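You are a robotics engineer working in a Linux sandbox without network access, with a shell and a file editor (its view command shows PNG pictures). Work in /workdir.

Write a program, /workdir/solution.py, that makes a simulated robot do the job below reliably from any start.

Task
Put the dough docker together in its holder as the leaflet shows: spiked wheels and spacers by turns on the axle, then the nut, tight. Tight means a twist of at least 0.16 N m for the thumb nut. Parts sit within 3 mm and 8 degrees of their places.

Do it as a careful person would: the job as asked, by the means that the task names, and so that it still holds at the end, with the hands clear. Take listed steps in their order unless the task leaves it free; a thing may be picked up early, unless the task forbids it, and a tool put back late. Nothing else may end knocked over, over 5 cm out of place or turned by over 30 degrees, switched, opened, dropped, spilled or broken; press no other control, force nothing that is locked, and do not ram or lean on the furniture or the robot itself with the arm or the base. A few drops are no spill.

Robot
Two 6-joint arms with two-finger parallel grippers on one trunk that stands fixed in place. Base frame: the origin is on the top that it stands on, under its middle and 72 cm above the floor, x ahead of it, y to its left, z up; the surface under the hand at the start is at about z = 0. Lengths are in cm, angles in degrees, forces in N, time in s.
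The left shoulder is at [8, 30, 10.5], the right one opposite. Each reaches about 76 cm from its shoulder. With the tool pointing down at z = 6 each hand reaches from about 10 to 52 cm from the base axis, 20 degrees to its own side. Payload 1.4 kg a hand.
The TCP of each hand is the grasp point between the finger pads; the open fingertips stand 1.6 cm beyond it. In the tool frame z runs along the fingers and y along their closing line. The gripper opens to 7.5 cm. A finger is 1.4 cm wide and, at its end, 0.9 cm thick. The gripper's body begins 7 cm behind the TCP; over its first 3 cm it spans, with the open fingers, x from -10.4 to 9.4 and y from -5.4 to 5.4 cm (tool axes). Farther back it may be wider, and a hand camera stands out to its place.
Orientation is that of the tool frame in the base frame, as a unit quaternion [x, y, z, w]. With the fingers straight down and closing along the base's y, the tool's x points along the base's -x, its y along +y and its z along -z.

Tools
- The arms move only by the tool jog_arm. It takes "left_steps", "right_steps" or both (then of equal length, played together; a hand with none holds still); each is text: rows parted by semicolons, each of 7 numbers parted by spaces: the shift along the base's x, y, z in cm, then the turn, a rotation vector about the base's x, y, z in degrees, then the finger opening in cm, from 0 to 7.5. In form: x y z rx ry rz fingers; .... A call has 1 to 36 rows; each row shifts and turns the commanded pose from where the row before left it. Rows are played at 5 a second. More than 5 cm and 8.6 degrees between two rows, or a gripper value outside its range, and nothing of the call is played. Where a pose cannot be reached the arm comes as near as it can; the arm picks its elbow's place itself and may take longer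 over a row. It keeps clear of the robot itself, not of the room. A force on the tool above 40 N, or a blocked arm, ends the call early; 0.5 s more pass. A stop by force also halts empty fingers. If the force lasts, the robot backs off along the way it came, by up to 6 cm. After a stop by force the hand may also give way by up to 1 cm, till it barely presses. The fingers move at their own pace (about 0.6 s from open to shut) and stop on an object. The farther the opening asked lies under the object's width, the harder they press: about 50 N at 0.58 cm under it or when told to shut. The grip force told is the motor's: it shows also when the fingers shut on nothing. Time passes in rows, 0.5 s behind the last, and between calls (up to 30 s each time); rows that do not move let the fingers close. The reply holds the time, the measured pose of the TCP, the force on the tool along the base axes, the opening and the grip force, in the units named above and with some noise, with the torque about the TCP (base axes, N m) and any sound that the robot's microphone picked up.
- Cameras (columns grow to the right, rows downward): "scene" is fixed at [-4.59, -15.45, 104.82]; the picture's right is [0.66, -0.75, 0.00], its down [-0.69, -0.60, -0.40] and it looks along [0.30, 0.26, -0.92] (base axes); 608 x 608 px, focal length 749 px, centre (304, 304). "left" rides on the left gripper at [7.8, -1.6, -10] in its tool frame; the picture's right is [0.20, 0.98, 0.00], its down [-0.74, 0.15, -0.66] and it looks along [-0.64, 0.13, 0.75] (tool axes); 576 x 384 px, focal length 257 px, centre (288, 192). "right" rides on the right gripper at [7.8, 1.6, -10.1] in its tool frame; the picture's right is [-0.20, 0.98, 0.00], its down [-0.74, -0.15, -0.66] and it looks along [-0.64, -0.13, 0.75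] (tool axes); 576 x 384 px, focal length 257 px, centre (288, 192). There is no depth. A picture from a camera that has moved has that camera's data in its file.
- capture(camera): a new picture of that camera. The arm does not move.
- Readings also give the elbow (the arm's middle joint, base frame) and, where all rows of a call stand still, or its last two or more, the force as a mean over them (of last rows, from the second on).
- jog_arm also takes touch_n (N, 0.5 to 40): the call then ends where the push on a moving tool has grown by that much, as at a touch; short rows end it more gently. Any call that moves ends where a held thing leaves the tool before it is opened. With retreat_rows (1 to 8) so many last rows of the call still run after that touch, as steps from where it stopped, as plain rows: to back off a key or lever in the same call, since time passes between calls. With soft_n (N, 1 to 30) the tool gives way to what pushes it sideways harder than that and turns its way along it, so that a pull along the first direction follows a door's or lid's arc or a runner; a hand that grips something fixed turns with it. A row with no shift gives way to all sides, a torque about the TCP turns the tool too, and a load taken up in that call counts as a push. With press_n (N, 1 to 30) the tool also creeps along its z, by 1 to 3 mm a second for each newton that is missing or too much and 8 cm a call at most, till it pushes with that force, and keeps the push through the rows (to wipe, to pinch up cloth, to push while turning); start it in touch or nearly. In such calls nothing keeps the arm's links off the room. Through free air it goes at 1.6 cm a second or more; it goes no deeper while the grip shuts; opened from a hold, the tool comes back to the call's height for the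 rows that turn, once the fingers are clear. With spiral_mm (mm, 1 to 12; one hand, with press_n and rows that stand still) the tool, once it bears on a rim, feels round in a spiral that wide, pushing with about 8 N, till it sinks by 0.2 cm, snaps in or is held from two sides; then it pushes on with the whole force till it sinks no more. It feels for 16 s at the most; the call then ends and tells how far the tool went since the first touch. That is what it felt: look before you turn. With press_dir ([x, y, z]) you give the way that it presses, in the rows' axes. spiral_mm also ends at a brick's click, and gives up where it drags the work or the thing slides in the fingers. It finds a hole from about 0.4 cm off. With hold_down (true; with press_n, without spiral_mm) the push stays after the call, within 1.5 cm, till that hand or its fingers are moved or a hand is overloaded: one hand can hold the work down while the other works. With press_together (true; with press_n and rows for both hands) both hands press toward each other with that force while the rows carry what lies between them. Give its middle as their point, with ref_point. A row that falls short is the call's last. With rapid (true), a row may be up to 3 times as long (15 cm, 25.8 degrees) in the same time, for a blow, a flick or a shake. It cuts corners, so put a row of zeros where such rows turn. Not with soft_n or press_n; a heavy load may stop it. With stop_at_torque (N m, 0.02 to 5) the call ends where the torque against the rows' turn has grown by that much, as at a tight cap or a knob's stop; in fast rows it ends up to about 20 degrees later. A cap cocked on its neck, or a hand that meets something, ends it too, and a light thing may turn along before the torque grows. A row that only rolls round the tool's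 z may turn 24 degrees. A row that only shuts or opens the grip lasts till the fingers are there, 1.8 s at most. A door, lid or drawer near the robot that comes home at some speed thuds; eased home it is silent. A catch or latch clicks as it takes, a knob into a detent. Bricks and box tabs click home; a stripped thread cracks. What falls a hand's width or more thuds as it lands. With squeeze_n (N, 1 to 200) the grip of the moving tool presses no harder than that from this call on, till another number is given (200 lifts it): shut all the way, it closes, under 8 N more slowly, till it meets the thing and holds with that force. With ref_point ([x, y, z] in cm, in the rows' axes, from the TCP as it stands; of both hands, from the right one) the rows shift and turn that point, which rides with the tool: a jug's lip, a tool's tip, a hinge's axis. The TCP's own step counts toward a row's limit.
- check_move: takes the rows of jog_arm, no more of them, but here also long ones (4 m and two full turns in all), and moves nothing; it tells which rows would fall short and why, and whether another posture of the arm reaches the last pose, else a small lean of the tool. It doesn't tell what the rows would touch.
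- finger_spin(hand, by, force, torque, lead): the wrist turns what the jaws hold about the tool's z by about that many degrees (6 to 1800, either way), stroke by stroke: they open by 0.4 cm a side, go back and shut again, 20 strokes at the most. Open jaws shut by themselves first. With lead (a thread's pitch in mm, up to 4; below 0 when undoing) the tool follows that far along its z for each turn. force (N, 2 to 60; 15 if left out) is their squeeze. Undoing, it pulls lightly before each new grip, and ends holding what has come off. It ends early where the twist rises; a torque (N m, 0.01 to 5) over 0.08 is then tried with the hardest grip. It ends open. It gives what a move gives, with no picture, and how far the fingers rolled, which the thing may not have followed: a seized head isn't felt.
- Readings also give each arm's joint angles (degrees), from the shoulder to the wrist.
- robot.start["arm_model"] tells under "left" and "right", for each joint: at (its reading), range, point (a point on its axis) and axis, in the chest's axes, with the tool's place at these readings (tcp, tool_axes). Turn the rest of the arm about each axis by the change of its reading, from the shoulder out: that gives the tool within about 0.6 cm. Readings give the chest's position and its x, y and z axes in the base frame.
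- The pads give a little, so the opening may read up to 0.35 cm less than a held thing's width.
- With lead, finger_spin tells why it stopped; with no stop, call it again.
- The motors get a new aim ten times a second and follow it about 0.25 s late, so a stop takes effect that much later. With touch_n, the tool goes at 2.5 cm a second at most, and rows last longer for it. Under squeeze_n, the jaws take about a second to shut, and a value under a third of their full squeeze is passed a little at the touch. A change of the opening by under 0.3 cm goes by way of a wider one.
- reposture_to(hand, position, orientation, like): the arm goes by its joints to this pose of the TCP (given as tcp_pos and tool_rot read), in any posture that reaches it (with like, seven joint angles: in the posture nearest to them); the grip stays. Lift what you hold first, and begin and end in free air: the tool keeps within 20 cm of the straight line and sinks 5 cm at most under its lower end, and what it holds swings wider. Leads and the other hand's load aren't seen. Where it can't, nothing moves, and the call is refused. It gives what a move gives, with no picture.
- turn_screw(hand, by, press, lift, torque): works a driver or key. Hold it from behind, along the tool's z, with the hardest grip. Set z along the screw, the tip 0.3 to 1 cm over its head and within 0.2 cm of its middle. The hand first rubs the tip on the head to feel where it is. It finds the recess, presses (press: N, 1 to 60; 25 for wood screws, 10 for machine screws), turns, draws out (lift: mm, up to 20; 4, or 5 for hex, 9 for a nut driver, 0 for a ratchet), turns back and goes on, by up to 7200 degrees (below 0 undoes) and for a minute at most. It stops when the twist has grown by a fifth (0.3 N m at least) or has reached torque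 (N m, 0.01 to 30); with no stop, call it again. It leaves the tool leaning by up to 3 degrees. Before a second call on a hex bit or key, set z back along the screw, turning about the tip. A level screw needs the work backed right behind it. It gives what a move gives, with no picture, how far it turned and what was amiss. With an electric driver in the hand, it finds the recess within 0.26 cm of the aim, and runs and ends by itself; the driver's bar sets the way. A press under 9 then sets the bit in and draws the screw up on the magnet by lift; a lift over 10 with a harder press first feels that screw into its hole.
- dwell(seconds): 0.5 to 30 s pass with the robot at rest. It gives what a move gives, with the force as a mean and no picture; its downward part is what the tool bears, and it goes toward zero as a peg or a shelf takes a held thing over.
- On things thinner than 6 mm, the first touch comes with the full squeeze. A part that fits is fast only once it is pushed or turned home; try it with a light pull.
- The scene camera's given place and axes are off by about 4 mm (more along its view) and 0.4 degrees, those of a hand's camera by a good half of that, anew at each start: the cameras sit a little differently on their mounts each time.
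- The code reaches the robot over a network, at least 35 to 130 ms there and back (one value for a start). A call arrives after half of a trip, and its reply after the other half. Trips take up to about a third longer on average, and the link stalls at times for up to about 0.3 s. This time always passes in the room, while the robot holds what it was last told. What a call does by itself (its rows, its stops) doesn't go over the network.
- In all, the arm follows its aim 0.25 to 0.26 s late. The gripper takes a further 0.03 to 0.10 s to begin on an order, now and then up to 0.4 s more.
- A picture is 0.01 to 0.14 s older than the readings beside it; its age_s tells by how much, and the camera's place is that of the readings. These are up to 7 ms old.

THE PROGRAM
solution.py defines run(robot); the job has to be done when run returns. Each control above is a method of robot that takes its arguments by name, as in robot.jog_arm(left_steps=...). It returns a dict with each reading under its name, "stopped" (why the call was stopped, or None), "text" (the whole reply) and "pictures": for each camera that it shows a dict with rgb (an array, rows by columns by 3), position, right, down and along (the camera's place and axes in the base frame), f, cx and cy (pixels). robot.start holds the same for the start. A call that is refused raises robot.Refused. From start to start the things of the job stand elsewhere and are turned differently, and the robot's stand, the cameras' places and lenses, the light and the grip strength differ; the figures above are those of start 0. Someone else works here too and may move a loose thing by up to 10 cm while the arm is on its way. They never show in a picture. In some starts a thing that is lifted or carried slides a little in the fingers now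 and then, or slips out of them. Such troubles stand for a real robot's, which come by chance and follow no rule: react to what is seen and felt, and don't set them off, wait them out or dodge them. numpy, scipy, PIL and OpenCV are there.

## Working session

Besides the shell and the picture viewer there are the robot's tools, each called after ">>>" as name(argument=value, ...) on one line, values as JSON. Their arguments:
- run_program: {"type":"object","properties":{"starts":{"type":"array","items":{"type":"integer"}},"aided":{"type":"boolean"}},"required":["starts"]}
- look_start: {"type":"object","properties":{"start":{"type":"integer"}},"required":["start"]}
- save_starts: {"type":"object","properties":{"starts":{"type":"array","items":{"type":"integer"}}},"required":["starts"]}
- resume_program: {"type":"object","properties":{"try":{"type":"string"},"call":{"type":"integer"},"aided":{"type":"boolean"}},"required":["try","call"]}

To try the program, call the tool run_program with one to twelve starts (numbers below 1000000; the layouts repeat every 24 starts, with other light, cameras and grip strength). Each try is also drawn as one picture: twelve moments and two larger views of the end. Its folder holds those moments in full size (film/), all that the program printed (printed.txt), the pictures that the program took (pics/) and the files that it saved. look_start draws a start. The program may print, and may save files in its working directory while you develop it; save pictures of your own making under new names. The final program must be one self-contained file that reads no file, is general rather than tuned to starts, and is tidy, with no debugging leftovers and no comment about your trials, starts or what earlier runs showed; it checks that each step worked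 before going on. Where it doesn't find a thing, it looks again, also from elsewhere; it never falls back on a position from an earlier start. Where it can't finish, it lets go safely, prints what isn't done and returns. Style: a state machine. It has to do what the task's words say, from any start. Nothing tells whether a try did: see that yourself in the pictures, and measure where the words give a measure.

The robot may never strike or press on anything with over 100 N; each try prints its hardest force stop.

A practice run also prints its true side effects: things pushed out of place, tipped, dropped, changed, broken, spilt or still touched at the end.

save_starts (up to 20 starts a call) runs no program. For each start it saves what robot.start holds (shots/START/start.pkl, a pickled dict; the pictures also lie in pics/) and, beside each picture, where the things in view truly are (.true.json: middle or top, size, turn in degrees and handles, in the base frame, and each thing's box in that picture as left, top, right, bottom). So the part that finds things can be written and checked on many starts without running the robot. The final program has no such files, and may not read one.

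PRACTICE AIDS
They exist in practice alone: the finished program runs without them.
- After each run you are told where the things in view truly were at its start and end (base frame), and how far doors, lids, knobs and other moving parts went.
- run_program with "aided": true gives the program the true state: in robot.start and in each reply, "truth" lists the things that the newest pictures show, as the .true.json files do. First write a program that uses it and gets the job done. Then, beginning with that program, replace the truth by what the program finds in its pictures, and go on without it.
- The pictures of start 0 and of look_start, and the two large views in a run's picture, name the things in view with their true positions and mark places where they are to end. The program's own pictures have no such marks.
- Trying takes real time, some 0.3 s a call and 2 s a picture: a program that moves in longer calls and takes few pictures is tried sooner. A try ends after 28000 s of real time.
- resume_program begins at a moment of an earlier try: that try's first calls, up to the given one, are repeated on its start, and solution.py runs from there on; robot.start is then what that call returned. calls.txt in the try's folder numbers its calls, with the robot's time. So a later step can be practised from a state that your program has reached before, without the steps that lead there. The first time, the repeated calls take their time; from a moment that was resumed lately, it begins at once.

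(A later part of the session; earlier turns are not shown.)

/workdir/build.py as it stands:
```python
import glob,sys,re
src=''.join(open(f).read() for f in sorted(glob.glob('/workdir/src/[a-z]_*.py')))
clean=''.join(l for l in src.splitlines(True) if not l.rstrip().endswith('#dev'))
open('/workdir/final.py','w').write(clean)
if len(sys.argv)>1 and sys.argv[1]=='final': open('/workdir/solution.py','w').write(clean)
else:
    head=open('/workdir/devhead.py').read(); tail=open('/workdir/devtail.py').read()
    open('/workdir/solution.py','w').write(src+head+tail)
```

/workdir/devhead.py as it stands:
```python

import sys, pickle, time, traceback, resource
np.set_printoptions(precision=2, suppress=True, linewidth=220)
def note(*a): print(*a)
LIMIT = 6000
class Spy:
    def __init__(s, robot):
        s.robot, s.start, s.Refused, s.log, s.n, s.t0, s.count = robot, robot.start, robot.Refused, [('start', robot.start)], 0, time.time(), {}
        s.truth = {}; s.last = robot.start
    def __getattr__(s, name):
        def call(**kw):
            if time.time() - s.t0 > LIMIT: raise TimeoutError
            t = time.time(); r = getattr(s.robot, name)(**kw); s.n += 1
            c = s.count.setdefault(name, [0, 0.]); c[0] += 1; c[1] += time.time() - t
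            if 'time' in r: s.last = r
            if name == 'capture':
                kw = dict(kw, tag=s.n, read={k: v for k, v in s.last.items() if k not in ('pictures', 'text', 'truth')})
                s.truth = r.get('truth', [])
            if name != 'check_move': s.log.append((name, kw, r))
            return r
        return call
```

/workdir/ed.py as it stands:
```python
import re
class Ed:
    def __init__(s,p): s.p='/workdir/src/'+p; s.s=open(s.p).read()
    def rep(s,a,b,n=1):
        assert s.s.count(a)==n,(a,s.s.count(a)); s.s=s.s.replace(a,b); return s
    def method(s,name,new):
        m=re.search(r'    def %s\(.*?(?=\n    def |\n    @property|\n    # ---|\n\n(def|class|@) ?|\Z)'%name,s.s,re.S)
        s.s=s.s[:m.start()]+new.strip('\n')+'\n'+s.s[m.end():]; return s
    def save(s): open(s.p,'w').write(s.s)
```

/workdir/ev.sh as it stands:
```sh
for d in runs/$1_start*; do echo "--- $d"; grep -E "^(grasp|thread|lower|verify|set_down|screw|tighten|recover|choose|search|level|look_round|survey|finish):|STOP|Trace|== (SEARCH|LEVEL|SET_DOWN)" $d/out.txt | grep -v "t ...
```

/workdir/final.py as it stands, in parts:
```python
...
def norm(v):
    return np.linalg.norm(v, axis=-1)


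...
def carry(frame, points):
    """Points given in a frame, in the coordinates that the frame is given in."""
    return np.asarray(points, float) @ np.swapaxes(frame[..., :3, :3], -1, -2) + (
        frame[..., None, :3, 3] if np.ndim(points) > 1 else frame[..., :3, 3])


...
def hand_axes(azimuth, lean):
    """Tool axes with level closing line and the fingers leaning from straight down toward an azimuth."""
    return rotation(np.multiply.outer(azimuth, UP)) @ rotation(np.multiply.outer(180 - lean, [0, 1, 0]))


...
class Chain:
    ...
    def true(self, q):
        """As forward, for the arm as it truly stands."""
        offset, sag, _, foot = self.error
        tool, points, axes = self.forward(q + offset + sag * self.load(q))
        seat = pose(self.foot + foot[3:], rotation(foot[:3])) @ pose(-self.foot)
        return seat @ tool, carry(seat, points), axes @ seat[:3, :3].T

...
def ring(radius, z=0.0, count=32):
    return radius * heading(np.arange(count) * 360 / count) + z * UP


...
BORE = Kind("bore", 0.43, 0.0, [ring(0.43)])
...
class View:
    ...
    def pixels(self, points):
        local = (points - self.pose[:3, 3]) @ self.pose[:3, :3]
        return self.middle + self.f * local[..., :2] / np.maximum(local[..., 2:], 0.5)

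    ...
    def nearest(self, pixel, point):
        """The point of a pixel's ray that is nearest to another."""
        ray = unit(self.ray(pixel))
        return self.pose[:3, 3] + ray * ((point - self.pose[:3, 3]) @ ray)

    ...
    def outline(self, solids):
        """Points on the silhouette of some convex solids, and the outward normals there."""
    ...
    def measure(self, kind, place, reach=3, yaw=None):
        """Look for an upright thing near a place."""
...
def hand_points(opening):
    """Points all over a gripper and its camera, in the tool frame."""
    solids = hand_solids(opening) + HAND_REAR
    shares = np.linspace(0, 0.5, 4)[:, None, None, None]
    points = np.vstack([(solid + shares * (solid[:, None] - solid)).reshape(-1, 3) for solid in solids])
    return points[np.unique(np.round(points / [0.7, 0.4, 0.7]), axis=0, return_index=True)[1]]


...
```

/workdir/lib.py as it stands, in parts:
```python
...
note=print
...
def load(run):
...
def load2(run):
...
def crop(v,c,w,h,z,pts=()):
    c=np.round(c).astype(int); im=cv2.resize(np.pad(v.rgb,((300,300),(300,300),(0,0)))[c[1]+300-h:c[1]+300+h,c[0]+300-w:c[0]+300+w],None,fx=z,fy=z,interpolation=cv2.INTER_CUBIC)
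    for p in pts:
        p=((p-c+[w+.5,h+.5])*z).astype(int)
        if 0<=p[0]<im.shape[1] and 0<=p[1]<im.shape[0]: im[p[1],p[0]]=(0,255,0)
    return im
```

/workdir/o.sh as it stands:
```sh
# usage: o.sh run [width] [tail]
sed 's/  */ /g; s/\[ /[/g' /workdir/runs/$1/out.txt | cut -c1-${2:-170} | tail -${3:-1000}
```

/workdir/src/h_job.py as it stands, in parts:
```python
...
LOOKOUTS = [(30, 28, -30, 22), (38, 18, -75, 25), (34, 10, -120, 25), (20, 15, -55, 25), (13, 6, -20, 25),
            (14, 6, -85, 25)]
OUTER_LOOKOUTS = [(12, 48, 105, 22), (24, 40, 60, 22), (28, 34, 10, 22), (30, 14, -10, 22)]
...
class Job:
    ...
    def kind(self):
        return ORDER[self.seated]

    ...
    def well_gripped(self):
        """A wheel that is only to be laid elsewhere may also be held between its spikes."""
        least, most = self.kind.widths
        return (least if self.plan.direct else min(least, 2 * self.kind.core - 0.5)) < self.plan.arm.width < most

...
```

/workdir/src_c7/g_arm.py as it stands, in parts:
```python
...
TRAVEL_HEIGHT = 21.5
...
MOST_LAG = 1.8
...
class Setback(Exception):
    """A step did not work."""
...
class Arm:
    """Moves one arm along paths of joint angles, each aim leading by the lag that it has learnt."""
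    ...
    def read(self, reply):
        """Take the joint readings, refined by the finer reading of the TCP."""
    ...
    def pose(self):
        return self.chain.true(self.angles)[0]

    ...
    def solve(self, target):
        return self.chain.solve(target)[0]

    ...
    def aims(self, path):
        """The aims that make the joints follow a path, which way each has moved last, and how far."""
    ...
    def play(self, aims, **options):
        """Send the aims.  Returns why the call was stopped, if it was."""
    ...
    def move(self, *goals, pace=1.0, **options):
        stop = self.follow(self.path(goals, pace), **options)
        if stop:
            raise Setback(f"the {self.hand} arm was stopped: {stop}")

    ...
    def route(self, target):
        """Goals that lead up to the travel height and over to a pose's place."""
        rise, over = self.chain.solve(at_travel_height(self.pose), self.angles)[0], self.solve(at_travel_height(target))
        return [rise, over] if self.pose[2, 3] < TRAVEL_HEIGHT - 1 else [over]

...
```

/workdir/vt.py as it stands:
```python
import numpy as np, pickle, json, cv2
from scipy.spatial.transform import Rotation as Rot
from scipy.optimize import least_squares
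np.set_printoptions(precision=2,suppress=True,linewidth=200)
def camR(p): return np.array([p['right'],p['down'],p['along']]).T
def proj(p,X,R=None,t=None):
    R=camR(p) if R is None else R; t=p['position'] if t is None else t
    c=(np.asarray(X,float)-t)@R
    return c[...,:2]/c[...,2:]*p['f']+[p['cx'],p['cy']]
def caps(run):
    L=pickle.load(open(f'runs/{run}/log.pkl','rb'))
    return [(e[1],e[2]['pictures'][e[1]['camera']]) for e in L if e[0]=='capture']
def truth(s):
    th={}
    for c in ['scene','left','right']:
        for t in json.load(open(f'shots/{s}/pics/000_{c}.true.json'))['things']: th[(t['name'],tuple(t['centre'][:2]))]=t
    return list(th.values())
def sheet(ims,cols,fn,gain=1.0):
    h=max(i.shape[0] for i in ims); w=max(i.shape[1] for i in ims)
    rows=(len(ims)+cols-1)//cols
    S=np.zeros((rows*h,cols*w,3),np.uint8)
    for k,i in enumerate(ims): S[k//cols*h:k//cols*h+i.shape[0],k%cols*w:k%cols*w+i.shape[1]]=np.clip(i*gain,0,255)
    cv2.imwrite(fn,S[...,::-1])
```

```bash
cd /workdir; grep -E "bore fit 0\.([0-7]|8[0-2])" runs/0*/out.txt | sed 's/  */ /g' | cut -c1-120; cat > t21.py <<'E'
from lib import *
import vt
# fit of the bore template where there is no bore: offsets around the held part, and empty fingers
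V=load2('040_start64'); 
def pol(v,kind,place,reach):
    s=v.measure(kind,place,reach); return s
for t in (122,137,155,288):
    v=V[t]; b=carry(v.tool,np.array([-.1,0,.6]))
    s=v.measure(BORE,b,11); print(t,'%.2f'%s.fit,s.pixel-v.pixels(b),[round(v.measure(BORE,b+d,11).fit,2) for d in ring(1.2,0,6)])
ims=[crop(V[t],V[t].measure(BORE,carry(V[t].tool,np.array([-.1,0,.6])),11).pixel,28,20,8,V[t].outline([V[t].nearest(V[t].measure(BORE,carry(V[t].tool,np.array([-.1,0,.6])),11).pixel,carry(V[t].tool,np.array([-.1,0,.6])))+ring(.43)])[0]) for t in (122,137,155,288)]
vt.sheet(ims,4,'v/a.png',1.5)
E
python t21.py
```

```text
runs/020_start4/out.txt: bore fit 0.82 [-2.42 0.12] 1.8
runs/022_start1/out.txt: bore fit 0.61 [3. 5.24] 1.81
runs/022_start1/out.txt: bore fit 0.67 [-2.98 5.36] 1.78
runs/022_start6/out.txt: bore fit 0.79 [-0.9 1.64] 5.73
runs/022_start6/out.txt: bore fit 0.82 [-1.12 -0.06] 5.57
runs/024_start16/out.txt: bore fit 0.82 [ 0.94 -1. ] 1.77
runs/024_start16/out.txt: bore fit 0.73 [ 0.12 -0.82] 1.74
runs/024_start16/out.txt: bore fit 0.81 [-0.24 0.94] 1.73
runs/029_start6/out.txt: bore fit 0.80 [-2.7 0.64] 5.55
runs/031_start43/out.txt: bore fit 0.79 [0.82 0.12] 1.7
runs/040_start64/out.txt: bore fit 0.66 [2.24 0.66] 5.74
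runs/040_start64/out.txt: bore fit 0.76 [ 1.94 -0.42] 5.74
runs/040_start64/out.txt: bore fit 0.66 [-1.82 0.48] 5.72
122 0.68 [1.94 0.82] [np.float64(0.49), np.float64(0.47), np.float64(0.4), np.float64(0.19), np.float64(0.26), np.float64(0.76)]
137 0.94 [ 2.   -1.12] [np.float64(0.78), np.float64(0.69), np.float64(0.26), np.float64(0.92), np.float64(0.34), np.float64(0.63)]
155 0.77 [1.82 0.06] [np.float64(0.79), np.float64(0.62), np.float64(0.44), np.float64(0.31), np.float64(0.14), np.float64(0.3)]
288 0.65 [-2.06  0.64] [np.float64(0.22), np.float64(0.49), np.float64(0.47), np.float64(0.39), np.float64(0.57), np.float64(0.4)]
```

View /workdir/v/a.png

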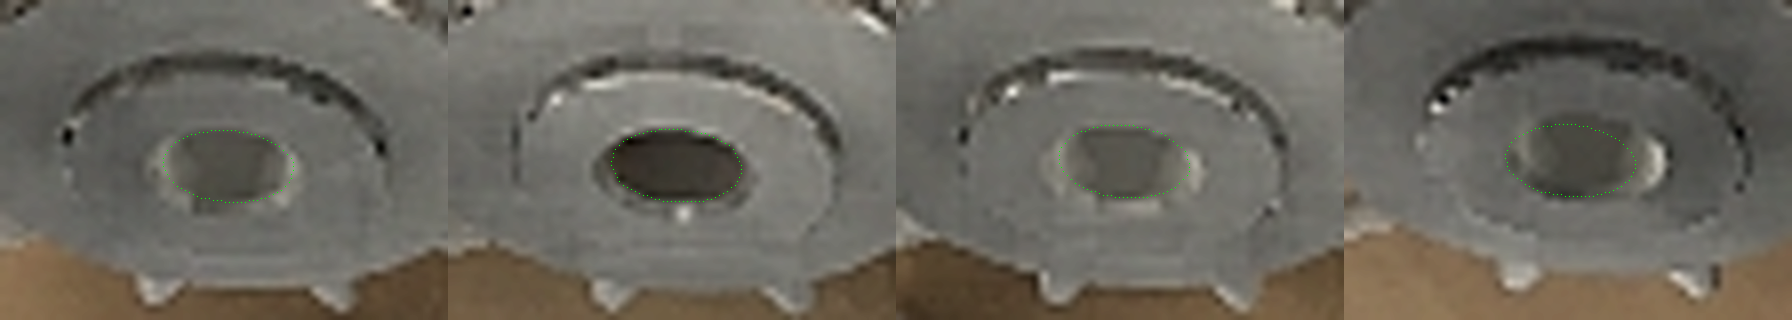

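```bash
cd /workdir; python - <<'E'
from ed import *
Ed('g_arm.py').method('follow','''
    def follow(self, path, learn=True, **options):
        """Go along a path, and learn how far the joints trail.  Returns why the arm was stopped, if it was."""
        aims, self.way, swept = self.aims(path)
        stop = self.play(aims, **options)
        if learn and not stop:
            trail = np.clip(self.aim - self.angles, -MOST_LAG, MOST_LAG)
            for lag, moved in zip(self.lag, (swept < -0.4, swept > 0.4)):
                lag += 0.6 * moved * (trail - lag)
        return stop
''').method('park','''
    def park(self):
        """Fold the arm aside, out of the other's way but not far out, where walls may be."""
        if not self.parked:
            self.move(*self.route(pose((21, 47 * self.side, 0), hand_axes(50 * self.side, 20))))
            self.parked = True
''').save()
Ed('h_job.py').method('sight_bore','''
    def sight_bore(self, view, expected):
        """The pixel of the bore of the part in the fingers.  Light may fall into it, so that it shows but faintly."""
        sight = view.measure(BORE, expected, 11)
        note("   bore fit %.2f" % sight.fit, sight.pixel - view.pixels(expected), self.plan.arm.width)  #dev
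        as_expected = norm(sight.pixel - view.pixels(expected)) < 3.5
        if sight.fit < (0.55 if as_expected else 0.78) or not self.well_gripped():
            raise Setback(f"the {self.kind.name} is not well between the fingers")
        return sight.pixel
''').save()
E
cat > t22.py <<'E'
from lib import *
exec(open('src/g_arm.py').read()); exec(open('src/h_job.py').read())
st=pickle.load(open('shots/65/start.pkl','rb'))
class R: start=st
a=Arm(R,'left')
def ext(q):
    tool,pts,_=a.chain.true(q); P=carry(tool,hand_points(7.5)); return P.max(0)[:2],P.min(0),pts[2]
for name,ps in (('old park',[(36,58,45,30)]),('park',[(21,47,50,20)]),('look',LOOKOUTS),('outer',OUTER_LOOKOUTS)):
    for x,y,az,l in ps:
        for d in ((0,20,-20) if 'park' not in name else (0,)):
            t=pose((x,y,TRAVEL_HEIGHT),hand_axes(az+d,l)); q,s,tw=a.chain.solve(t); print(name,x,y,az+d,q.round(0),'%.1f %.1f'%(s,tw),*ext(q))
E
python t22.py | sed 's/  */ /g'
```

```text
old park 36 58 45 [-43. 16. 68. 66. 91. 2.] 0.0 0.0 [43.71 65.71] [23.83 45.83 19.73] [12.69 36.2 35.94]
park 21 47 50 [-48. -15. 96. 79. 91. 1.] 0.0 0.0 [29.62 55.82] [10.34 35.08 19.7 ] [ 2.84 26.45 36.04]
look 30 28 -30 [ 2. -13. 95. 78. 80. -26.] 0.0 0.0 [38.52 37.21] [16.95 19.97 19.7 ] [ 2.21 30.17 36.28]
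look 30 28 -10 [ 4. -14. 96. 76. 88. -5.] 0.0 0.0 [38.51 34.87] [16.3 21.26 19.7 ] [ 1.74 30.33 36.16]
look 30 28 -50 [ 1. -10. 93. 83. 74. -47.] 0.0 0.0 [38.44 40.13] [19.17 19.39 19.7 ] [ 3.26 30.05 36.49]
look 38 18 -75 [ 16. 12. 71. 84. 69. -56.] 0.0 0.0 [44.99 32.05] [30.88 10.27 19.71] [13.01 27.97 36.38]
look 38 18 -55 [ 17. 8. 76. 76. 75. -35.] 0.0 0.0 [46. 30.94] [27.73 9.76 19.71] [11.22 28.37 36.69]
look 38 18 -95 [ 16. 10. 73. 86. 66. -76.] 0.0 6.1 [44. 32.04] [30.75 11.08 19.28] [12.39 28.21 36.51]
look 34 10 -120 [ 31. 9. 74. 86. 66. -85.] 0.0 10.0 [41.67 24.11] [24.97 2.62 19.01] [11.39 26.8 36.57]
look 34 10 -100 [ 31. 12. 70. 86. 67. -66.] 0.0 2.6 [40.68 24.19] [27.07 2.79 19.53] [12.37 26.2 36.36]
look 34 10 -140 [ 31. 7. 77. 86. 67. -104.] 0.1 17.4 [43.63 22.8 ] [22.58 2.81 18.57] [10.38 27.33 36.73]
look 20 15 -55 [ 46. -24. 103. 76. 86. -9.] 0.0 0.0 [28. 27.94] [ 9.73 6.76 19.71] [ 0.03 36.11 34.73]
look 20 15 -35 [ 49. -23. 103. 76. 96. 13.] 0.0 0.0 [28.24 25.27] [ 7.06 7. 19.71] [ 0.46 36.4 34.76]
look 20 15 -75 [ 42. -22. 102. 79. 77. -30.] 0.0 0.0 [26.99 29.05] [12.88 7.27 19.71] [ 0.22 35.29 35.02]
look 13 6 -20 [ 80. -9. 91. 84. 111. 57.] 0.0 0.0 [20.79 13.44] [-0.93 -1.31 19.71] [ 5.66 31.88 36.63]
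look 13 6 0 [ 80. -10. 93. 86. 113. 76.] 0.0 6.5 [20.3 13.1] [-0.9 0.39 19.25] [ 5.55 32.55 36.52]
look 13 6 -40 [ 78. -12. 95. 77. 105. 35.] 0.0 0.0 [21.28 17.07] [ 0.59 -2.16 19.71] [ 5.26 33.48 36.33]
look 14 6 -85 [ 70. -14. 96. 73. 84. -14.] 0.0 0.0 [20.53 19.97] [ 7.34 -1.43 19.71] [ 4.54 33.98 36.17]
look 14 6 -65 [ 72. -14. 97. 72. 93. 7.] 0.0 0.0 [21.56 19.71] [ 5.55 -1.98 19.71] [ 4.68 34.18 36.14]
look 14 6 -105 [ 67. -12. 94. 77. 75. -35.] 0.0 0.0 [21.12 20.05] [ 7.01 -1.73 19.71] [ 4.73 33.05 36.38]
outer 12 48 105 [-68. -22. 101. 83. 103. 35.] 0.0 0.0 [19.05 56.61] [ 4.87 34.31 19.7 ] [ 2.98 22.69 34.99]
outer 12 48 125 [-67. -23. 101. 86. 108. 55.] 0.0 3.8 [21.57 56.18] [ 3.48 34.89 19.44] [ 2.79 22.52 34.89]
outer 12 48 85 [-70. -24. 102. 80. 96. 14.] 0.0 0.0 [18.57 56.34] [ 5.37 34.4 19.7 ] [ 3.04 21.92 34.69]
outer 24 40 60 [-26. -19. 99. 81. 102. 32.] 0.0 0.0 [32.03 48.52] [14.79 26.95 19.7 ] [-0. 27.13 35.46]
outer 24 40 80 [-24. -18. 98. 86. 108. 53.] 0.0 1.4 [30.58 48.42] [17. 26.26 19.61] [ 0.5 27.53 35.67]
outer 24 40 40 [-28. -21. 100. 79. 95. 11.] 0.0 0.0 [32.61 48.44] [11.87 29.17 19.7 ] [-0.45 26.61 35.23]
outer 28 34 10 [-10. -17. 98. 77. 90. -0.] 0.0 0.0 [36.51 40.74] [14.3 27.13 19.7 ] [ 0.25 28.96 35.73]
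outer 28 34 30 [ -8. -17. 98. 78. 98. 20.] 0.0 0.0 [36.52 42.03] [14.95 24.79 19.7 ] [ 0.52 29.22 35.82]
outer 28 34 -10 [-12. -17. 98. 78. 82. -21.] 0.0 0.0 [36.51 40.87] [14.3 27.26 19.7 ] [ 0.6 28.82 35.82]
outer 30 14 -10 [36. -3. 87. 76. 99. 24.] 0.0 0.0 [38.51 20.87] [16.3 7.26 19.7 ] [ 6.54 29.62 36.89]
outer 30 14 10 [ 37. -1. 84. 81. 106. 45.] 0.0 0.0 [38.51 20.74] [16.3 7.13 19.7 ] [ 7.38 28.98 36.92]
outer 30 14 -30 [34. -4. 88. 74. 91. 4.] 0.0 0.0 [38.52 23.21] [16.95 5.97 19.7 ] [ 6.18 29.89 36.86]
```

```bash
cd /workdir; python build.py
```

```text
(no output)
```

>>> run_program(starts=[86,64,89,91,72,78,70,71], aided=true)

```text
start 86: the program ran to its end; ended at 1044 s after 395 calls; force stops 0; side effects: none; picture: runs/041_start86/film.png
truly, at the start (base frame, cm): spiked wheel middle [22.9, 11.7, 0.7], turned 149.0 degrees; spacer middle [35.0, -13.5, 0.6], turned -121.0 degrees; spiked wheel middle [7.4, 14.4, 0.7], turned -118.0 degrees; spacer middle [16.7, -17.2, 0.6], turned 70.0 degrees; spiked wheel middle [32.4, 15.7, 0.7], turned -73.0 degrees; spacer middle [34.3, -7.6, 0.6], turned -160.0 degrees; spiked wheel middle [36.5, 31.8, 0.7], turned -97.0 degrees; spacer middle [41.2, -4.9, 0.6], turned -68.0 degrees; spiked wheel middle [43.1, 13.8, 0.7], turned -128.0 degrees; thumb nut middle [42.1, -11.6, 0.9], turned 3.0 degrees; window gable middle [38.5, -25.0, 5.7], turned -90.0 degrees; roof panel middle [43.0, -25.0, 4.9], turned -90.0 degrees; door gable middle [34.0, -25.0, 5.7], turned -90.0 degrees; roof panel middle [47.5, -25.0, 4.9], turned -90.0 degrees; large panel holder middle [36.3, -25.0, 1.0], turned -90.0 degrees; gingerbread wall middle [29.5, -25.0, 3.3], turned -90.0 degrees
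truly, at the end (base frame, cm): spiked wheel middle [28.0, 1.9, 2.7], turned 110.0 degrees; spiked wheel middle [28.0, 2.0, 13.0], turned -140.0 degrees; spacer middle [28.0, 2.0, 11.7], turned 95.0 degrees; spiked wheel middle [28.0, 2.0, 5.3], turned -110.0 degrees; spiked wheel middle [28.0, 2.0, 10.4], turned -170.0 degrees; spiked wheel middle [28.0, 2.0, 7.9], turned -108.0 degrees; thumb nut middle [28.0, 2.0, 14.8], turned 69.0 degrees; iced cake board middle [33.0, -50.0, 0.9], turned -90.0 degrees; gingerbread wall middle [25.0, -25.0, 3.3], turned -90.0 degrees; gingerbread wall middle [29.5, -25.0, 3.3], turned -90.0 degrees; door gable middle [34.0, -25.0, 5.7], turned -90.0 degrees; gingerbread chimney middle [29.0, -70.5, 2.0], turned -90.0 degrees; window gable middle [38.5, -25.0, 5.7], turned -90.0 degrees; large panel holder middle [36.3, -25.0, 1.0], turned -90.0 degrees; roof panel middle [43.0, -25.0, 4.9], turned -90.0 degrees; gingerbread fence middle [36.5, -71.0, 2.5], turned -90.0 degrees
MB 299 seated 9 tight True setbacks 1 real 2063 cpu 252 sim 1043.6 {'jog_arm': (239, 1367), 'capture': (105, 152), 'check_move': (51, 77)}

start 64: the program ran to its end; ended at 1132 s after 545 calls; force stops 0; side effects: none; picture: runs/041_start64/film.png
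truly, at the start (base frame, cm): spiked wheel middle [15.0, 8.5, 0.7], turned -147.0 degrees; spacer middle [12.5, -6.0, 0.6], turned 151.0 degrees; spiked wheel middle [3.0, 15.0, 0.7], turned -135.0 degrees; spacer middle [14.9, -20.5, 0.6], turned -54.0 degrees; spiked wheel middle [27.0, 9.6, 0.7], turned -170.0 degrees; spacer middle [34.2, -12.7, 0.6], turned -99.0 degrees; spiked wheel middle [22.8, 18.1, 0.7], turned -100.0 degrees; spacer middle [26.3, -13.3, 0.6], turned 48.0 degrees; spiked wheel middle [38.2, 14.6, 0.7], turned 30.0 degrees; thumb nut middle [29.1, -6.2, 0.9], turned -158.0 degrees; roof panel middle [38.0, -25.0, 4.9], turned -90.0 degrees; roof panel middle [42.5, -25.0, 4.9], turned -90.0 degrees; window gable middle [33.5, -25.0, 5.7], turned -90.0 degrees; door gable middle [29.0, -25.0, 5.7], turned -90.0 degrees; large panel holder middle [31.3, -25.0, 1.0], turned -90.0 degrees; gingerbread wall middle [24.5, -25.0, 3.3], turned -90.0 degrees
truly, at the end (base frame, cm): spiked wheel middle [23.0, 1.9, 5.3], turned 169.0 degrees; spiked wheel middle [23.0, 1.9, 13.0], turned -52.0 degrees; spacer middle [23.0, 1.9, 11.7], turned -49.0 degrees; spiked wheel middle [23.0, 2.0, 2.7], turned -125.0 degrees; spiked wheel middle [23.0, 2.0, 7.9], turned -170.0 degrees; spiked wheel middle [23.0, 1.9, 10.4], turned -15.0 degrees; thumb nut middle [23.0, 2.0, 14.8], turned -105.0 degrees; iced cake board middle [28.0, -50.0, 0.9], turned -90.0 degrees; gingerbread wall middle [20.0, -25.0, 3.3], turned -90.0 degrees; gingerbread wall middle [24.5, -25.0, 3.3], turned -90.0 degrees; door gable middle [29.0, -25.0, 5.7], turned -90.0 degrees; window gable middle [33.5, -25.0, 5.7], turned -90.0 degrees; gingerbread chimney middle [24.0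, -70.5, 2.0], turned -90.0 degrees; large panel holder middle [31.3, -25.0, 1.0], turned -90.0 degrees; roof panel middle [38.0, -25.0, 4.9], turned -90.0 degrees; gingerbread fence middle [31.5, -71.0, 2.5], turned -90.0 degrees
MB 319 seated 9 tight True setbacks 4 real 2237 cpu 292 sim 1131.8 {'jog_arm': (267, 1431), 'capture': (112, 152), 'check_move': (166, 154)}

start 89: the program ran to its end; ended at 944 s after 384 calls; force stops 0; side effects: none; picture: runs/041_start89/film.png
truly, at the start (base frame, cm): spiked wheel middle [15.5, 2.9, 0.7], turned -65.0 degrees; spacer middle [19.0, -7.5, 0.6], turned 106.0 degrees; spiked wheel middle [6.6, 14.4, 0.7], turned 81.0 degrees; spacer middle [16.3, -17.5, 0.6], turned -12.0 degrees; spiked wheel middle [25.7, 14.2, 0.7], turned 20.0 degrees; spacer middle [32.1, -12.3, 0.6], turned 28.0 degrees; spiked wheel middle [43.1, 32.1, 0.7], turned -135.0 degrees; spacer middle [26.8, -12.3, 0.6], turned 40.0 degrees; spiked wheel middle [42.2, 12.2, 0.7], turned 127.0 degrees; thumb nut middle [46.4, -8.8, 0.9], turned 62.0 degrees; window gable middle [38.5, -25.0, 5.7], turned -90.0 degrees; roof panel middle [43.0, -25.0, 4.9], turned -90.0 degrees; door gable middle [34.0, -25.0, 5.7], turned -90.0 degrees; roof panel middle [47.5, -25.0, 4.9], turned -90.0 degrees; large panel holder middle [36.3, -25.0, 1.0], turned -90.0 degrees; gingerbread wall middle [29.5, -25.0, 3.3], turned -90.0 degrees
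truly, at the end (base frame, cm): spiked wheel middle [27.9, 2.1, 5.3], turned -65.0 degrees; spiked wheel middle [27.9, 2.0, 10.4], turned 25.0 degrees; spiked wheel middle [27.9, 2.1, 2.7], turned -4.0 degrees; spiked wheel middle [27.9, 2.0, 13.0], turned 160.0 degrees; spiked wheel middle [27.9, 2.1, 7.9], turned 149.0 degrees; thumb nut middle [28.0, 2.0, 14.8], turned 118.0 degrees; iced cake board middle [33.0, -50.0, 0.9], turned -90.0 degrees; gingerbread wall middle [25.0, -25.0, 3.3], turned -90.0 degrees; gingerbread wall middle [29.5, -25.0, 3.3], turned -90.0 degrees; door gable middle [34.0, -25.0, 5.7], turned -90.0 degrees; gingerbread chimney middle [29.0, -70.5, 2.0], turned -90.0 degrees; window gable middle [38.5, -25.0, 5.7], turned -90.0 degrees; large panel holder middle [36.3, -25.0, 1.0], turned -90.0 degrees; gingerbread fence middle [36.5, -71.0, 2.5], turned -90.0 degrees; roof panel middle [43.0, -25.0, 4.9], turned -90.0 degrees; gingerbread man middle [41.7, -71.0, 3.7], turned -90.0 degrees
MB 275 seated 9 tight True setbacks 0 real 1933 cpu 215 sim 943.7 {'jog_arm': (237, 1312), 'capture': (97, 137), 'check_move': (50, 58)}

start 91: the program ran to its end; ended at 937 s after 371 calls; force stops 0; side effects: none; picture: runs/041_start91/film.png
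truly, at the start (base frame, cm): spiked wheel middle [17.0, 12.5, 0.7], turned -102.0 degrees; spacer middle [15.1, -13.7, 0.6], turned 117.0 degrees; spiked wheel middle [29.1, 36.5, 0.7], turned 41.0 degrees; spacer middle [18.6, -0.6, 0.6], turned -113.0 degrees; spiked wheel middle [36.4, 13.5, 0.7], turned -96.0 degrees; spacer middle [20.0, 4.4, 0.6], turned 153.0 degrees; spiked wheel middle [26.6, 24.0, 0.7], turned 17.0 degrees; spacer middle [36.4, -8.5, 0.6], turned -116.0 degrees; spiked wheel middle [39.3, 22.2, 0.7], turned 23.0 degrees; thumb nut middle [44.0, -4.6, 0.9], turned 92.0 degrees; window gable middle [38.5, -25.0, 5.7], turned -90.0 degrees; roof panel middle [43.0, -25.0, 4.9], turned -90.0 degrees; door gable middle [34.0, -25.0, 5.7], turned -90.0 degrees; roof panel middle [47.5, -25.0, 4.9], turned -90.0 degrees; large panel holder middle [36.3, -25.0, 1.0], turned -90.0 degrees; gingerbread wall middle [29.5, -25.0, 3.3], turned -90.0 degrees
truly, at the end (base frame, cm): spiked wheel middle [28.0, 2.1, 5.3], turned -120.0 degrees; spacer middle [27.9, 2.0, 11.7], turned 140.0 degrees; spiked wheel middle [28.0, 2.0, 13.0], turned -51.0 degrees; spiked wheel middle [28.0, 2.0, 2.7], turned -164.0 degrees; spiked wheel middle [27.9, 2.0, 7.9], turned -43.0 degrees; spiked wheel middle [27.9, 2.0, 10.4], turned -34.0 degrees; thumb nut middle [28.0, 2.0, 14.8], turned -114.0 degrees; iced cake board middle [33.0, -50.0, 0.9], turned -90.0 degrees; gingerbread wall middle [25.0, -25.0, 3.3], turned -90.0 degrees; gingerbread wall middle [29.5, -25.0, 3.3], turned -90.0 degrees; door gable middle [34.0, -25.0, 5.7], turned -90.0 degrees; gingerbread chimney middle [29.0, -70.5, 2.0], turned -90.0 degrees; window gable middle [38.5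, -25.0, 5.7], turned -90.0 degrees; large panel holder middle [36.3, -25.0, 1.0], turned -90.0 degrees; gingerbread fence middle [36.5, -71.0, 2.5], turned -90.0 degrees; roof panel middle [43.0, -25.0, 4.9], turned -90.0 degrees
MB 291 seated 9 tight True setbacks 1 real 1999 cpu 235 sim 937.2 {'jog_arm': (229, 1286), 'capture': (101, 147), 'check_move': (41, 82)}

start 72: the program ran to its end; ended at 883 s after 358 calls; force stops 0; side effects: none; picture: runs/041_start72/film.png
truly, at the start (base frame, cm): spiked wheel middle [6.8, 14.6, 0.7], turned 77.0 degrees; spacer middle [18.0, -6.4, 0.6], turned 61.0 degrees; spiked wheel middle [18.6, 17.7, 0.7], turned 120.0 degrees; spacer middle [11.9, -4.0, 0.6], turned -147.0 degrees; spiked wheel middle [21.3, 8.5, 0.7], turned -12.0 degrees; spacer middle [23.5, -8.1, 0.6], turned 54.0 degrees; spiked wheel middle [33.3, 24.3, 0.7], turned -145.0 degrees; spacer middle [24.3, -13.3, 0.6], turned -151.0 degrees; spiked wheel middle [39.6, 14.8, 0.7], turned 154.0 degrees; thumb nut middle [31.0, -7.7, 0.9], turned -56.0 degrees; roof panel middle [38.0, -25.0, 4.9], turned -90.0 degrees; roof panel middle [42.5, -25.0, 4.9], turned -90.0 degrees; window gable middle [33.5, -25.0, 5.7], turned -90.0 degrees; door gable middle [29.0, -25.0, 5.7], turned -90.0 degrees; large panel holder middle [31.3, -25.0, 1.0], turned -90.0 degrees; gingerbread wall middle [24.5, -25.0, 3.3], turned -90.0 degrees
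truly, at the end (base frame, cm): spiked wheel middle [23.0, 2.0, 7.9], turned 29.0 degrees; spiked wheel middle [22.9, 1.9, 5.3], turned 40.0 degrees; spiked wheel middle [22.9, 2.0, 2.7], turned 14.0 degrees; spiked wheel middle [23.0, 2.0, 13.0], turned 144.0 degrees; spacer middle [23.0, 2.0, 11.7], turned -116.0 degrees; spiked wheel middle [22.9, 2.0, 10.4], turned 129.0 degrees; thumb nut middle [23.0, 2.0, 14.8], turned 9.0 degrees; iced cake board middle [28.0, -50.0, 0.9], turned -90.0 degrees; gingerbread wall middle [20.0, -25.0, 3.3], turned -90.0 degrees; gingerbread wall middle [24.5, -25.0, 3.3], turned -90.0 degrees; door gable middle [29.0, -25.0, 5.7], turned -90.0 degrees; window gable middle [33.5, -25.0, 5.7], turned -90.0 degrees; gingerbread chimney middle [24.0, -70.5, 2.0], turned -90.0 degrees; large panel holder middle [31.3, -25.0, 1.0], turned -90.0 degrees; roof panel middle [38.0, -25.0, 4.9], turned -90.0 degrees; gingerbread fence middle [31.5, -71.0, 2.5], turned -90.0 degrees
MB 282 seated 9 tight True setbacks 0 real 1899 cpu 219 sim 882.8 {'jog_arm': (217, 1254), 'capture': (97, 132), 'check_move': (44, 62)}

start 78: the program ran to its end; ended at 951 s after 371 calls; force stops 0; side effects: none; picture: runs/041_start78/film.png
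truly, at the start (base frame, cm): spiked wheel middle [13.3, 12.1, 0.7], turned 9.0 degrees; spacer middle [31.3, -13.3, 0.6], turned 136.0 degrees; spiked wheel middle [17.4, 21.0, 0.7], turned 168.0 degrees; spacer middle [7.8, -7.2, 0.6], turned 162.0 degrees; spiked wheel middle [23.2, 11.1, 0.7], turned -98.0 degrees; spacer middle [38.2, -7.7, 0.6], turned 156.0 degrees; spiked wheel middle [28.9, 22.9, 0.7], turned -70.0 degrees; spacer middle [21.8, -12.5, 0.6], turned 78.0 degrees; spiked wheel middle [38.8, 17.6, 0.7], turned 17.0 degrees; thumb nut middle [32.0, -5.8, 0.9], turned -110.0 degrees; roof panel middle [38.0, -25.0, 4.9], turned -90.0 degrees; roof panel middle [42.5, -25.0, 4.9], turned -90.0 degrees; window gable middle [33.5, -25.0, 5.7], turned -90.0 degrees; door gable middle [29.0, -25.0, 5.7], turned -90.0 degrees; large panel holder middle [31.3, -25.0, 1.0], turned -90.0 degrees; gingerbread wall middle [24.5, -25.0, 3.3], turned -90.0 degrees
truly, at the end (base frame, cm): spiked wheel middle [22.9, 2.0, 5.3], turned -11.0 degrees; spiked wheel middle [22.9, 2.0, 13.0], turned -175.0 degrees; spiked wheel middle [23.0, 2.0, 2.7], turned -169.0 degrees; spacer middle [22.9, 2.1, 11.7], turned -159.0 degrees; spiked wheel middle [22.9, 2.0, 7.9], turned -131.0 degrees; spiked wheel middle [22.9, 2.1, 10.4], turned -45.0 degrees; thumb nut middle [23.0, 2.0, 14.8], turned -71.0 degrees; iced cake board middle [28.0, -50.0, 0.9], turned -90.0 degrees; gingerbread wall middle [20.0, -25.0, 3.3], turned -90.0 degrees; gingerbread wall middle [24.5, -25.0, 3.3], turned -90.0 degrees; door gable middle [29.0, -25.0, 5.7], turned -90.0 degrees; window gable middle [33.5, -25.0, 5.7], turned -90.0 degrees; gingerbread chimney middle [24.0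, -70.5, 2.0], turned -90.0 degrees; large panel holder middle [31.3, -25.0, 1.0], turned -90.0 degrees; roof panel middle [38.0, -25.0, 4.9], turned -90.0 degrees; gingerbread fence middle [31.5, -71.0, 2.5], turned -90.0 degrees
MB 293 seated 9 tight True setbacks 2 real 1960 cpu 249 sim 951.4 {'jog_arm': (225, 1253), 'capture': (101, 141), 'check_move': (42, 72), 'reposture_to': (1, 2)}

start 70: the program ran to its end; ended at 910 s after 357 calls; force stops 0; side effects: none; picture: runs/041_start70/film.png
truly, at the start (base frame, cm): spiked wheel middle [16.4, 4.4, 0.7], turned -147.0 degrees; spacer middle [26.4, -8.8, 0.6], turned 88.0 degrees; spiked wheel middle [17.3, 15.2, 0.7], turned -41.0 degrees; spacer middle [20.5, -6.0, 0.6], turned -68.0 degrees; spiked wheel middle [32.8, 15.4, 0.7], turned -112.0 degrees; spacer middle [37.4, -7.7, 0.6], turned -2.0 degrees; spiked wheel middle [33.9, 28.1, 0.7], turned -175.0 degrees; spacer middle [30.6, -12.8, 0.6], turned -101.0 degrees; spiked wheel middle [41.6, 18.7, 0.7], turned 77.0 degrees; thumb nut middle [37.1, -12.8, 0.9], turned 86.0 degrees; window gable middle [38.5, -25.0, 5.7], turned -90.0 degrees; roof panel middle [43.0, -25.0, 4.9], turned -90.0 degrees; door gable middle [34.0, -25.0, 5.7], turned -90.0 degrees; roof panel middle [47.5, -25.0, 4.9], turned -90.0 degrees; large panel holder middle [36.3, -25.0, 1.0], turned -90.0 degrees; gingerbread wall middle [29.5, -25.0, 3.3], turned -90.0 degrees
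truly, at the end (base frame, cm): spiked wheel middle [27.9, 2.0, 2.7], turned -122.0 degrees; spiked wheel middle [27.9, 2.0, 7.9], turned 1.0 degrees; spiked wheel middle [28.0, 2.0, 5.3], turned -135.0 degrees; spiked wheel middle [27.9, 2.0, 13.0], turned 139.0 degrees; spacer middle [27.9, 2.0, 11.7], turned -36.0 degrees; spiked wheel middle [27.9, 2.0, 10.4], turned 35.0 degrees; thumb nut middle [28.0, 2.0, 14.8], turned 76.0 degrees; iced cake board middle [33.0, -50.0, 0.9], turned -90.0 degrees; gingerbread wall middle [25.0, -25.0, 3.3], turned -90.0 degrees; gingerbread wall middle [29.5, -25.0, 3.3], turned -90.0 degrees; gingerbread chimney middle [29.0, -70.5, 2.0], turned -90.0 degrees; door gable middle [34.0, -25.0, 5.7], turned -90.0 degrees; window gable middle [38.5, -25.0, 5.7], turned -90.0 degrees; gingerbread fence middle [36.5, -71.0, 2.5], turned -90.0 degrees; large panel holder middle [36.3, -25.0, 1.0], turned -90.0 degrees; roof panel middle [43.0, -25.0, 4.9], turned -90.0 degrees
MB 283 seated 9 tight True setbacks 0 real 1898 cpu 217 sim 910.1 {'jog_arm': (221, 1281), 'capture': (96, 134), 'check_move': (40, 51)}

start 71: the program ran to its end; ended at 895 s after 362 calls; force stops 0; side effects: none; picture: runs/041_start71/film.png
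truly, at the start (base frame, cm): spiked wheel middle [14.5, 8.2, 0.7], turned -125.0 degrees; spacer middle [19.8, -0.6, 0.6], turned 0.0 degrees; spiked wheel middle [12.6, 20.5, 0.7], turned -89.0 degrees; spacer middle [19.8, -7.2, 0.6], turned -173.0 degrees; spiked wheel middle [26.1, 16.7, 0.7], turned 169.0 degrees; spacer middle [29.2, -4.9, 0.6], turned 83.0 degrees; spiked wheel middle [25.2, 26.4, 0.7], turned 41.0 degrees; spacer middle [23.8, -0.4, 0.6], turned 136.0 degrees; spiked wheel middle [39.5, 17.2, 0.7], turned -32.0 degrees; thumb nut middle [38.7, -3.7, 0.9], turned -61.0 degrees; window gable middle [38.5, -20.0, 5.7], turned -90.0 degrees; roof panel middle [43.0, -20.0, 4.9], turned -90.0 degrees; door gable middle [34.0, -20.0, 5.7], turned -90.0 degrees; roof panel middle [47.5, -20.0, 4.9], turned -90.0 degrees; large panel holder middle [36.3, -20.0, 1.0], turned -90.0 degrees; gingerbread wall middle [29.5, -20.0, 3.3], turned -90.0 degrees
truly, at the end (base frame, cm): spiked wheel middle [27.9, 7.0, 5.3], turned -130.0 degrees; spiked wheel middle [28.0, 7.0, 13.0], turned 180.0 degrees; spacer middle [28.0, 7.0, 11.7], turned -154.0 degrees; spiked wheel middle [28.0, 6.9, 2.7], turned 168.0 degrees; spiked wheel middle [27.9, 7.0, 10.4], turned -56.0 degrees; spiked wheel middle [28.0, 6.9, 7.9], turned -10.0 degrees; thumb nut middle [28.0, 7.0, 14.8], turned -11.0 degrees; iced cake board middle [33.0, -45.0, 0.9], turned -90.0 degrees; gingerbread chimney middle [29.0, -65.5, 2.0], turned -90.0 degrees; gingerbread fence middle [36.5, -66.0, 2.5], turned -90.0 degrees; gingerbread wall middle [25.0, -20.0, 3.3], turned -90.0 degrees; gingerbread man middle [41.7, -66.0, 3.7], turned -90.0 degrees; gingerbread wall middle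 [29.5, -20.0, 3.3], turned -90.0 degrees; door gable middle [34.0, -20.0, 5.7], turned -90.0 degrees; window gable middle [38.5, -20.0, 5.7], turned -90.0 degrees; forked tree half middle [46.9, -66.0, 4.3], turned -90.0 degrees
MB 278 seated 9 tight True setbacks 0 real 1883 cpu 214 sim 894.6 {'jog_arm': (221, 1220), 'capture': (96, 136), 'check_move': (45, 75)}
```

```bash
cd /workdir; sh ev.sh 041 220 30; python t20.py 041 | sed 's/  */ /g'; sh o.sh 041_start64 170 > /tmp/a; for n in $(grep -n "^grasp:\|^thread:" /tmp/a | cut -d: -f1); do sed -n "$((n-9)),$((n+1))p" /tmp/a; echo .....; done; grep -c "^plan" /tmp/a
```

```text
--- runs/041_start64
== SET_DOWN 3
== SET_DOWN 7
STOP right ['stops so far: 1', 'stopped in row 32 (left hand): the arm was blocked (arm near the other arm); the commanded pose is now the measured one']
grasp: the right arm was stopped: stopped in row 32 (left hand): the arm was blocked (arm near the other arm); the commanded pose is now the measured one
== SET_DOWN 8
grasp: the wheel is not where it was
STOP left ['stops so far: 1', 'stopped in row 7 (left hand): the held thing left the tool; the commanded pose is now the measured one']
thread: the left arm was stopped: stopped in row 7 (left hand): the held thing left the tool; the commanded pose is now the measured one
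STOP right ['stops so far: 1', 'stopped in row 2 (right hand): the held thing left the tool; the commanded pose is now the measured one']
screw: the fingers do not find the nut on the axle
--- runs/041_start70
== SET_DOWN 9
--- runs/041_start71
== SET_DOWN 8
--- runs/041_start72
== SET_DOWN 7
--- runs/041_start78
grasp: the wheel is not where it was
== SET_DOWN 3
STOP right ['right hand out of reach, approached as far as the arm can: row 1 (row 1: the arm would meet the other arm; short by 0.9 cm and 0.0 degrees)']
grasp: the right arm was stopped: a pose was out of reach
--- runs/041_start86
== SET_DOWN 3
grasp: the fingers close to 4.57 cm on the wheel
--- runs/041_start89
--- runs/041_start91
grasp: the wheel is not where it was
== SET_DOWN 9
041_start64 left median [0.45 0.94] last [0.44 0.63] park 0 odd 0
041_start64 right median [0.32 0.86] last [0.08 1.1 ] park 0 odd 0
041_start70 left median [0.34 0.9 ] last [0.12 0.29] park 0 odd 0
041_start70 right median [0.34 0.88] last [0.47 2.26] park 0 odd 0
041_start71 left median [0.21 0.82] last [0.25 0.14] park 0 odd 0
041_start71 right median [0.43 0.83] last [0.28 1.33] park 0 odd 1
 496 [13.1 19.8 3.4] rows 3 [-0. -0.1 -1.2] [-2. -0. -0.] F[0.3, -0.4, 1.8] w7.2
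041_start72 left median [0.35 0.83] last [0.13 0.3 ] park 0 odd 0
041_start72 right median [0.3 0.83] last [0.2 1.43] park 0 odd 0
041_start78 left median [0.34 0.89] last [0.06 0.33] park 0 odd 0
041_start78 right median [0.27 0.73] last [0.19 1.85] park 0 odd 1
 942 [22.2 2.7 17.2] rows 4 [ 0.1 -0.1 -0. ] [-1. 1. -3.] F[0.5, -4.1, 0.5] w3.0
041_start86 left median [0.34 0.95] last [0.13 0.24] park 0 odd 0
041_start86 right median [0.39 0.79] last [0.18 1.83] park 0 odd 0
041_start89 left median [0.35 0.97] last [0.19 0.44] park 0 odd 0
041_start89 right median [0.3 0.8] last [0.21 1.12] park 0 odd 0
041_start91 left median [0.33 0.96] last [0.16 0.26] park 0 odd 0
041_start91 right median [0.34 0.87] last [0.24 1.32] park 0 odd 0
plan [3.18 15.2 0.71] right 160.0 30 True merit 1.54 spare 0.44 seen 1
 right hand would fall short: row 19, 20, 21, 22, 23, 24, 25, 26 (row 19: the arm would meet the robot's body; short by 1.5 cm and 1.0 degrees; no clea
plan [3.18 15.2 0.71] right 115.0 30 True merit 1.31 spare 0.27 seen 1
 right hand would fall short: row 23, 24 (row 23: the arm would meet the robot's body; short by 0.4 cm and 0.0 degrees; another posture of the arm reac
plan [3.18 15.2 0.71] left -35.0 20 True merit 1.05 spare 0.42 seen 1
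 left hand would fall short: row 15, 16, 17, 18, 19, 20, 21, 22, 23 (row 15: the arm would meet the robot's body; short by 2.9 cm and 3.0 degrees; no c
plan [3.18 15.2 0.71] right 130.0 35 False merit 2.35 spare 1.25 seen 1
== GRASP 8
STOP right ['stops so far: 1', 'stopped in row 32 (left hand): the arm was blocked (arm near the other arm); the commanded pose is now the measured one']
grasp: the right arm was stopped: stopped in row 32 (left hand): the arm was blocked (arm near the other arm); the commanded pose is now the measured one
== RECOVER 8
.....
== SET_DOWN 8
 [393 left [] ]
== CHOOSE 8
plan [30.81 15.48 0.7 ] left -30.0 20 True merit 2.60 spare 1.50 seen 1
== GRASP 8
 [396 left [] ]
 located 0.85 False [1.18 8.06]
 [398 left [] ]
 located 0.11 False [7.48 -8.48]
grasp: the wheel is not where it was
== RECOVER 8
.....
 settle [0.27 -0. 0.25] [-0.35 -0.53 0.85] [0.71 0.01 1.23 -0.51 0.94 1.13]
 settle [-0.03 -0.08 0.1 ] [0.1 -0.05 0.4 ] [1.02 0.11 1.07 -0.22 1.21 1.43]
 down [0.04 -0.03 -0.1 ] [0.15 -0.05 0.43] [1.2, -0.2, 2.8]
 [412 left [] ]
 bore fit 0.94 [1.76 0.64] 5.55
 held [-0.21 0.1 0.54] yaw -15.0 [0.07 -0.06 0.05]
== THREAD 8
 entry -80.0
STOP left ['stops so far: 1', 'stopped in row 7 (left hand): the held thing left the tool; the commanded pose is now the measured one']
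thread: the left arm was stopped: stopped in row 7 (left hand): the held thing left the tool; the commanded pose is now the measured one
== RECOVER 8
.....
134
```

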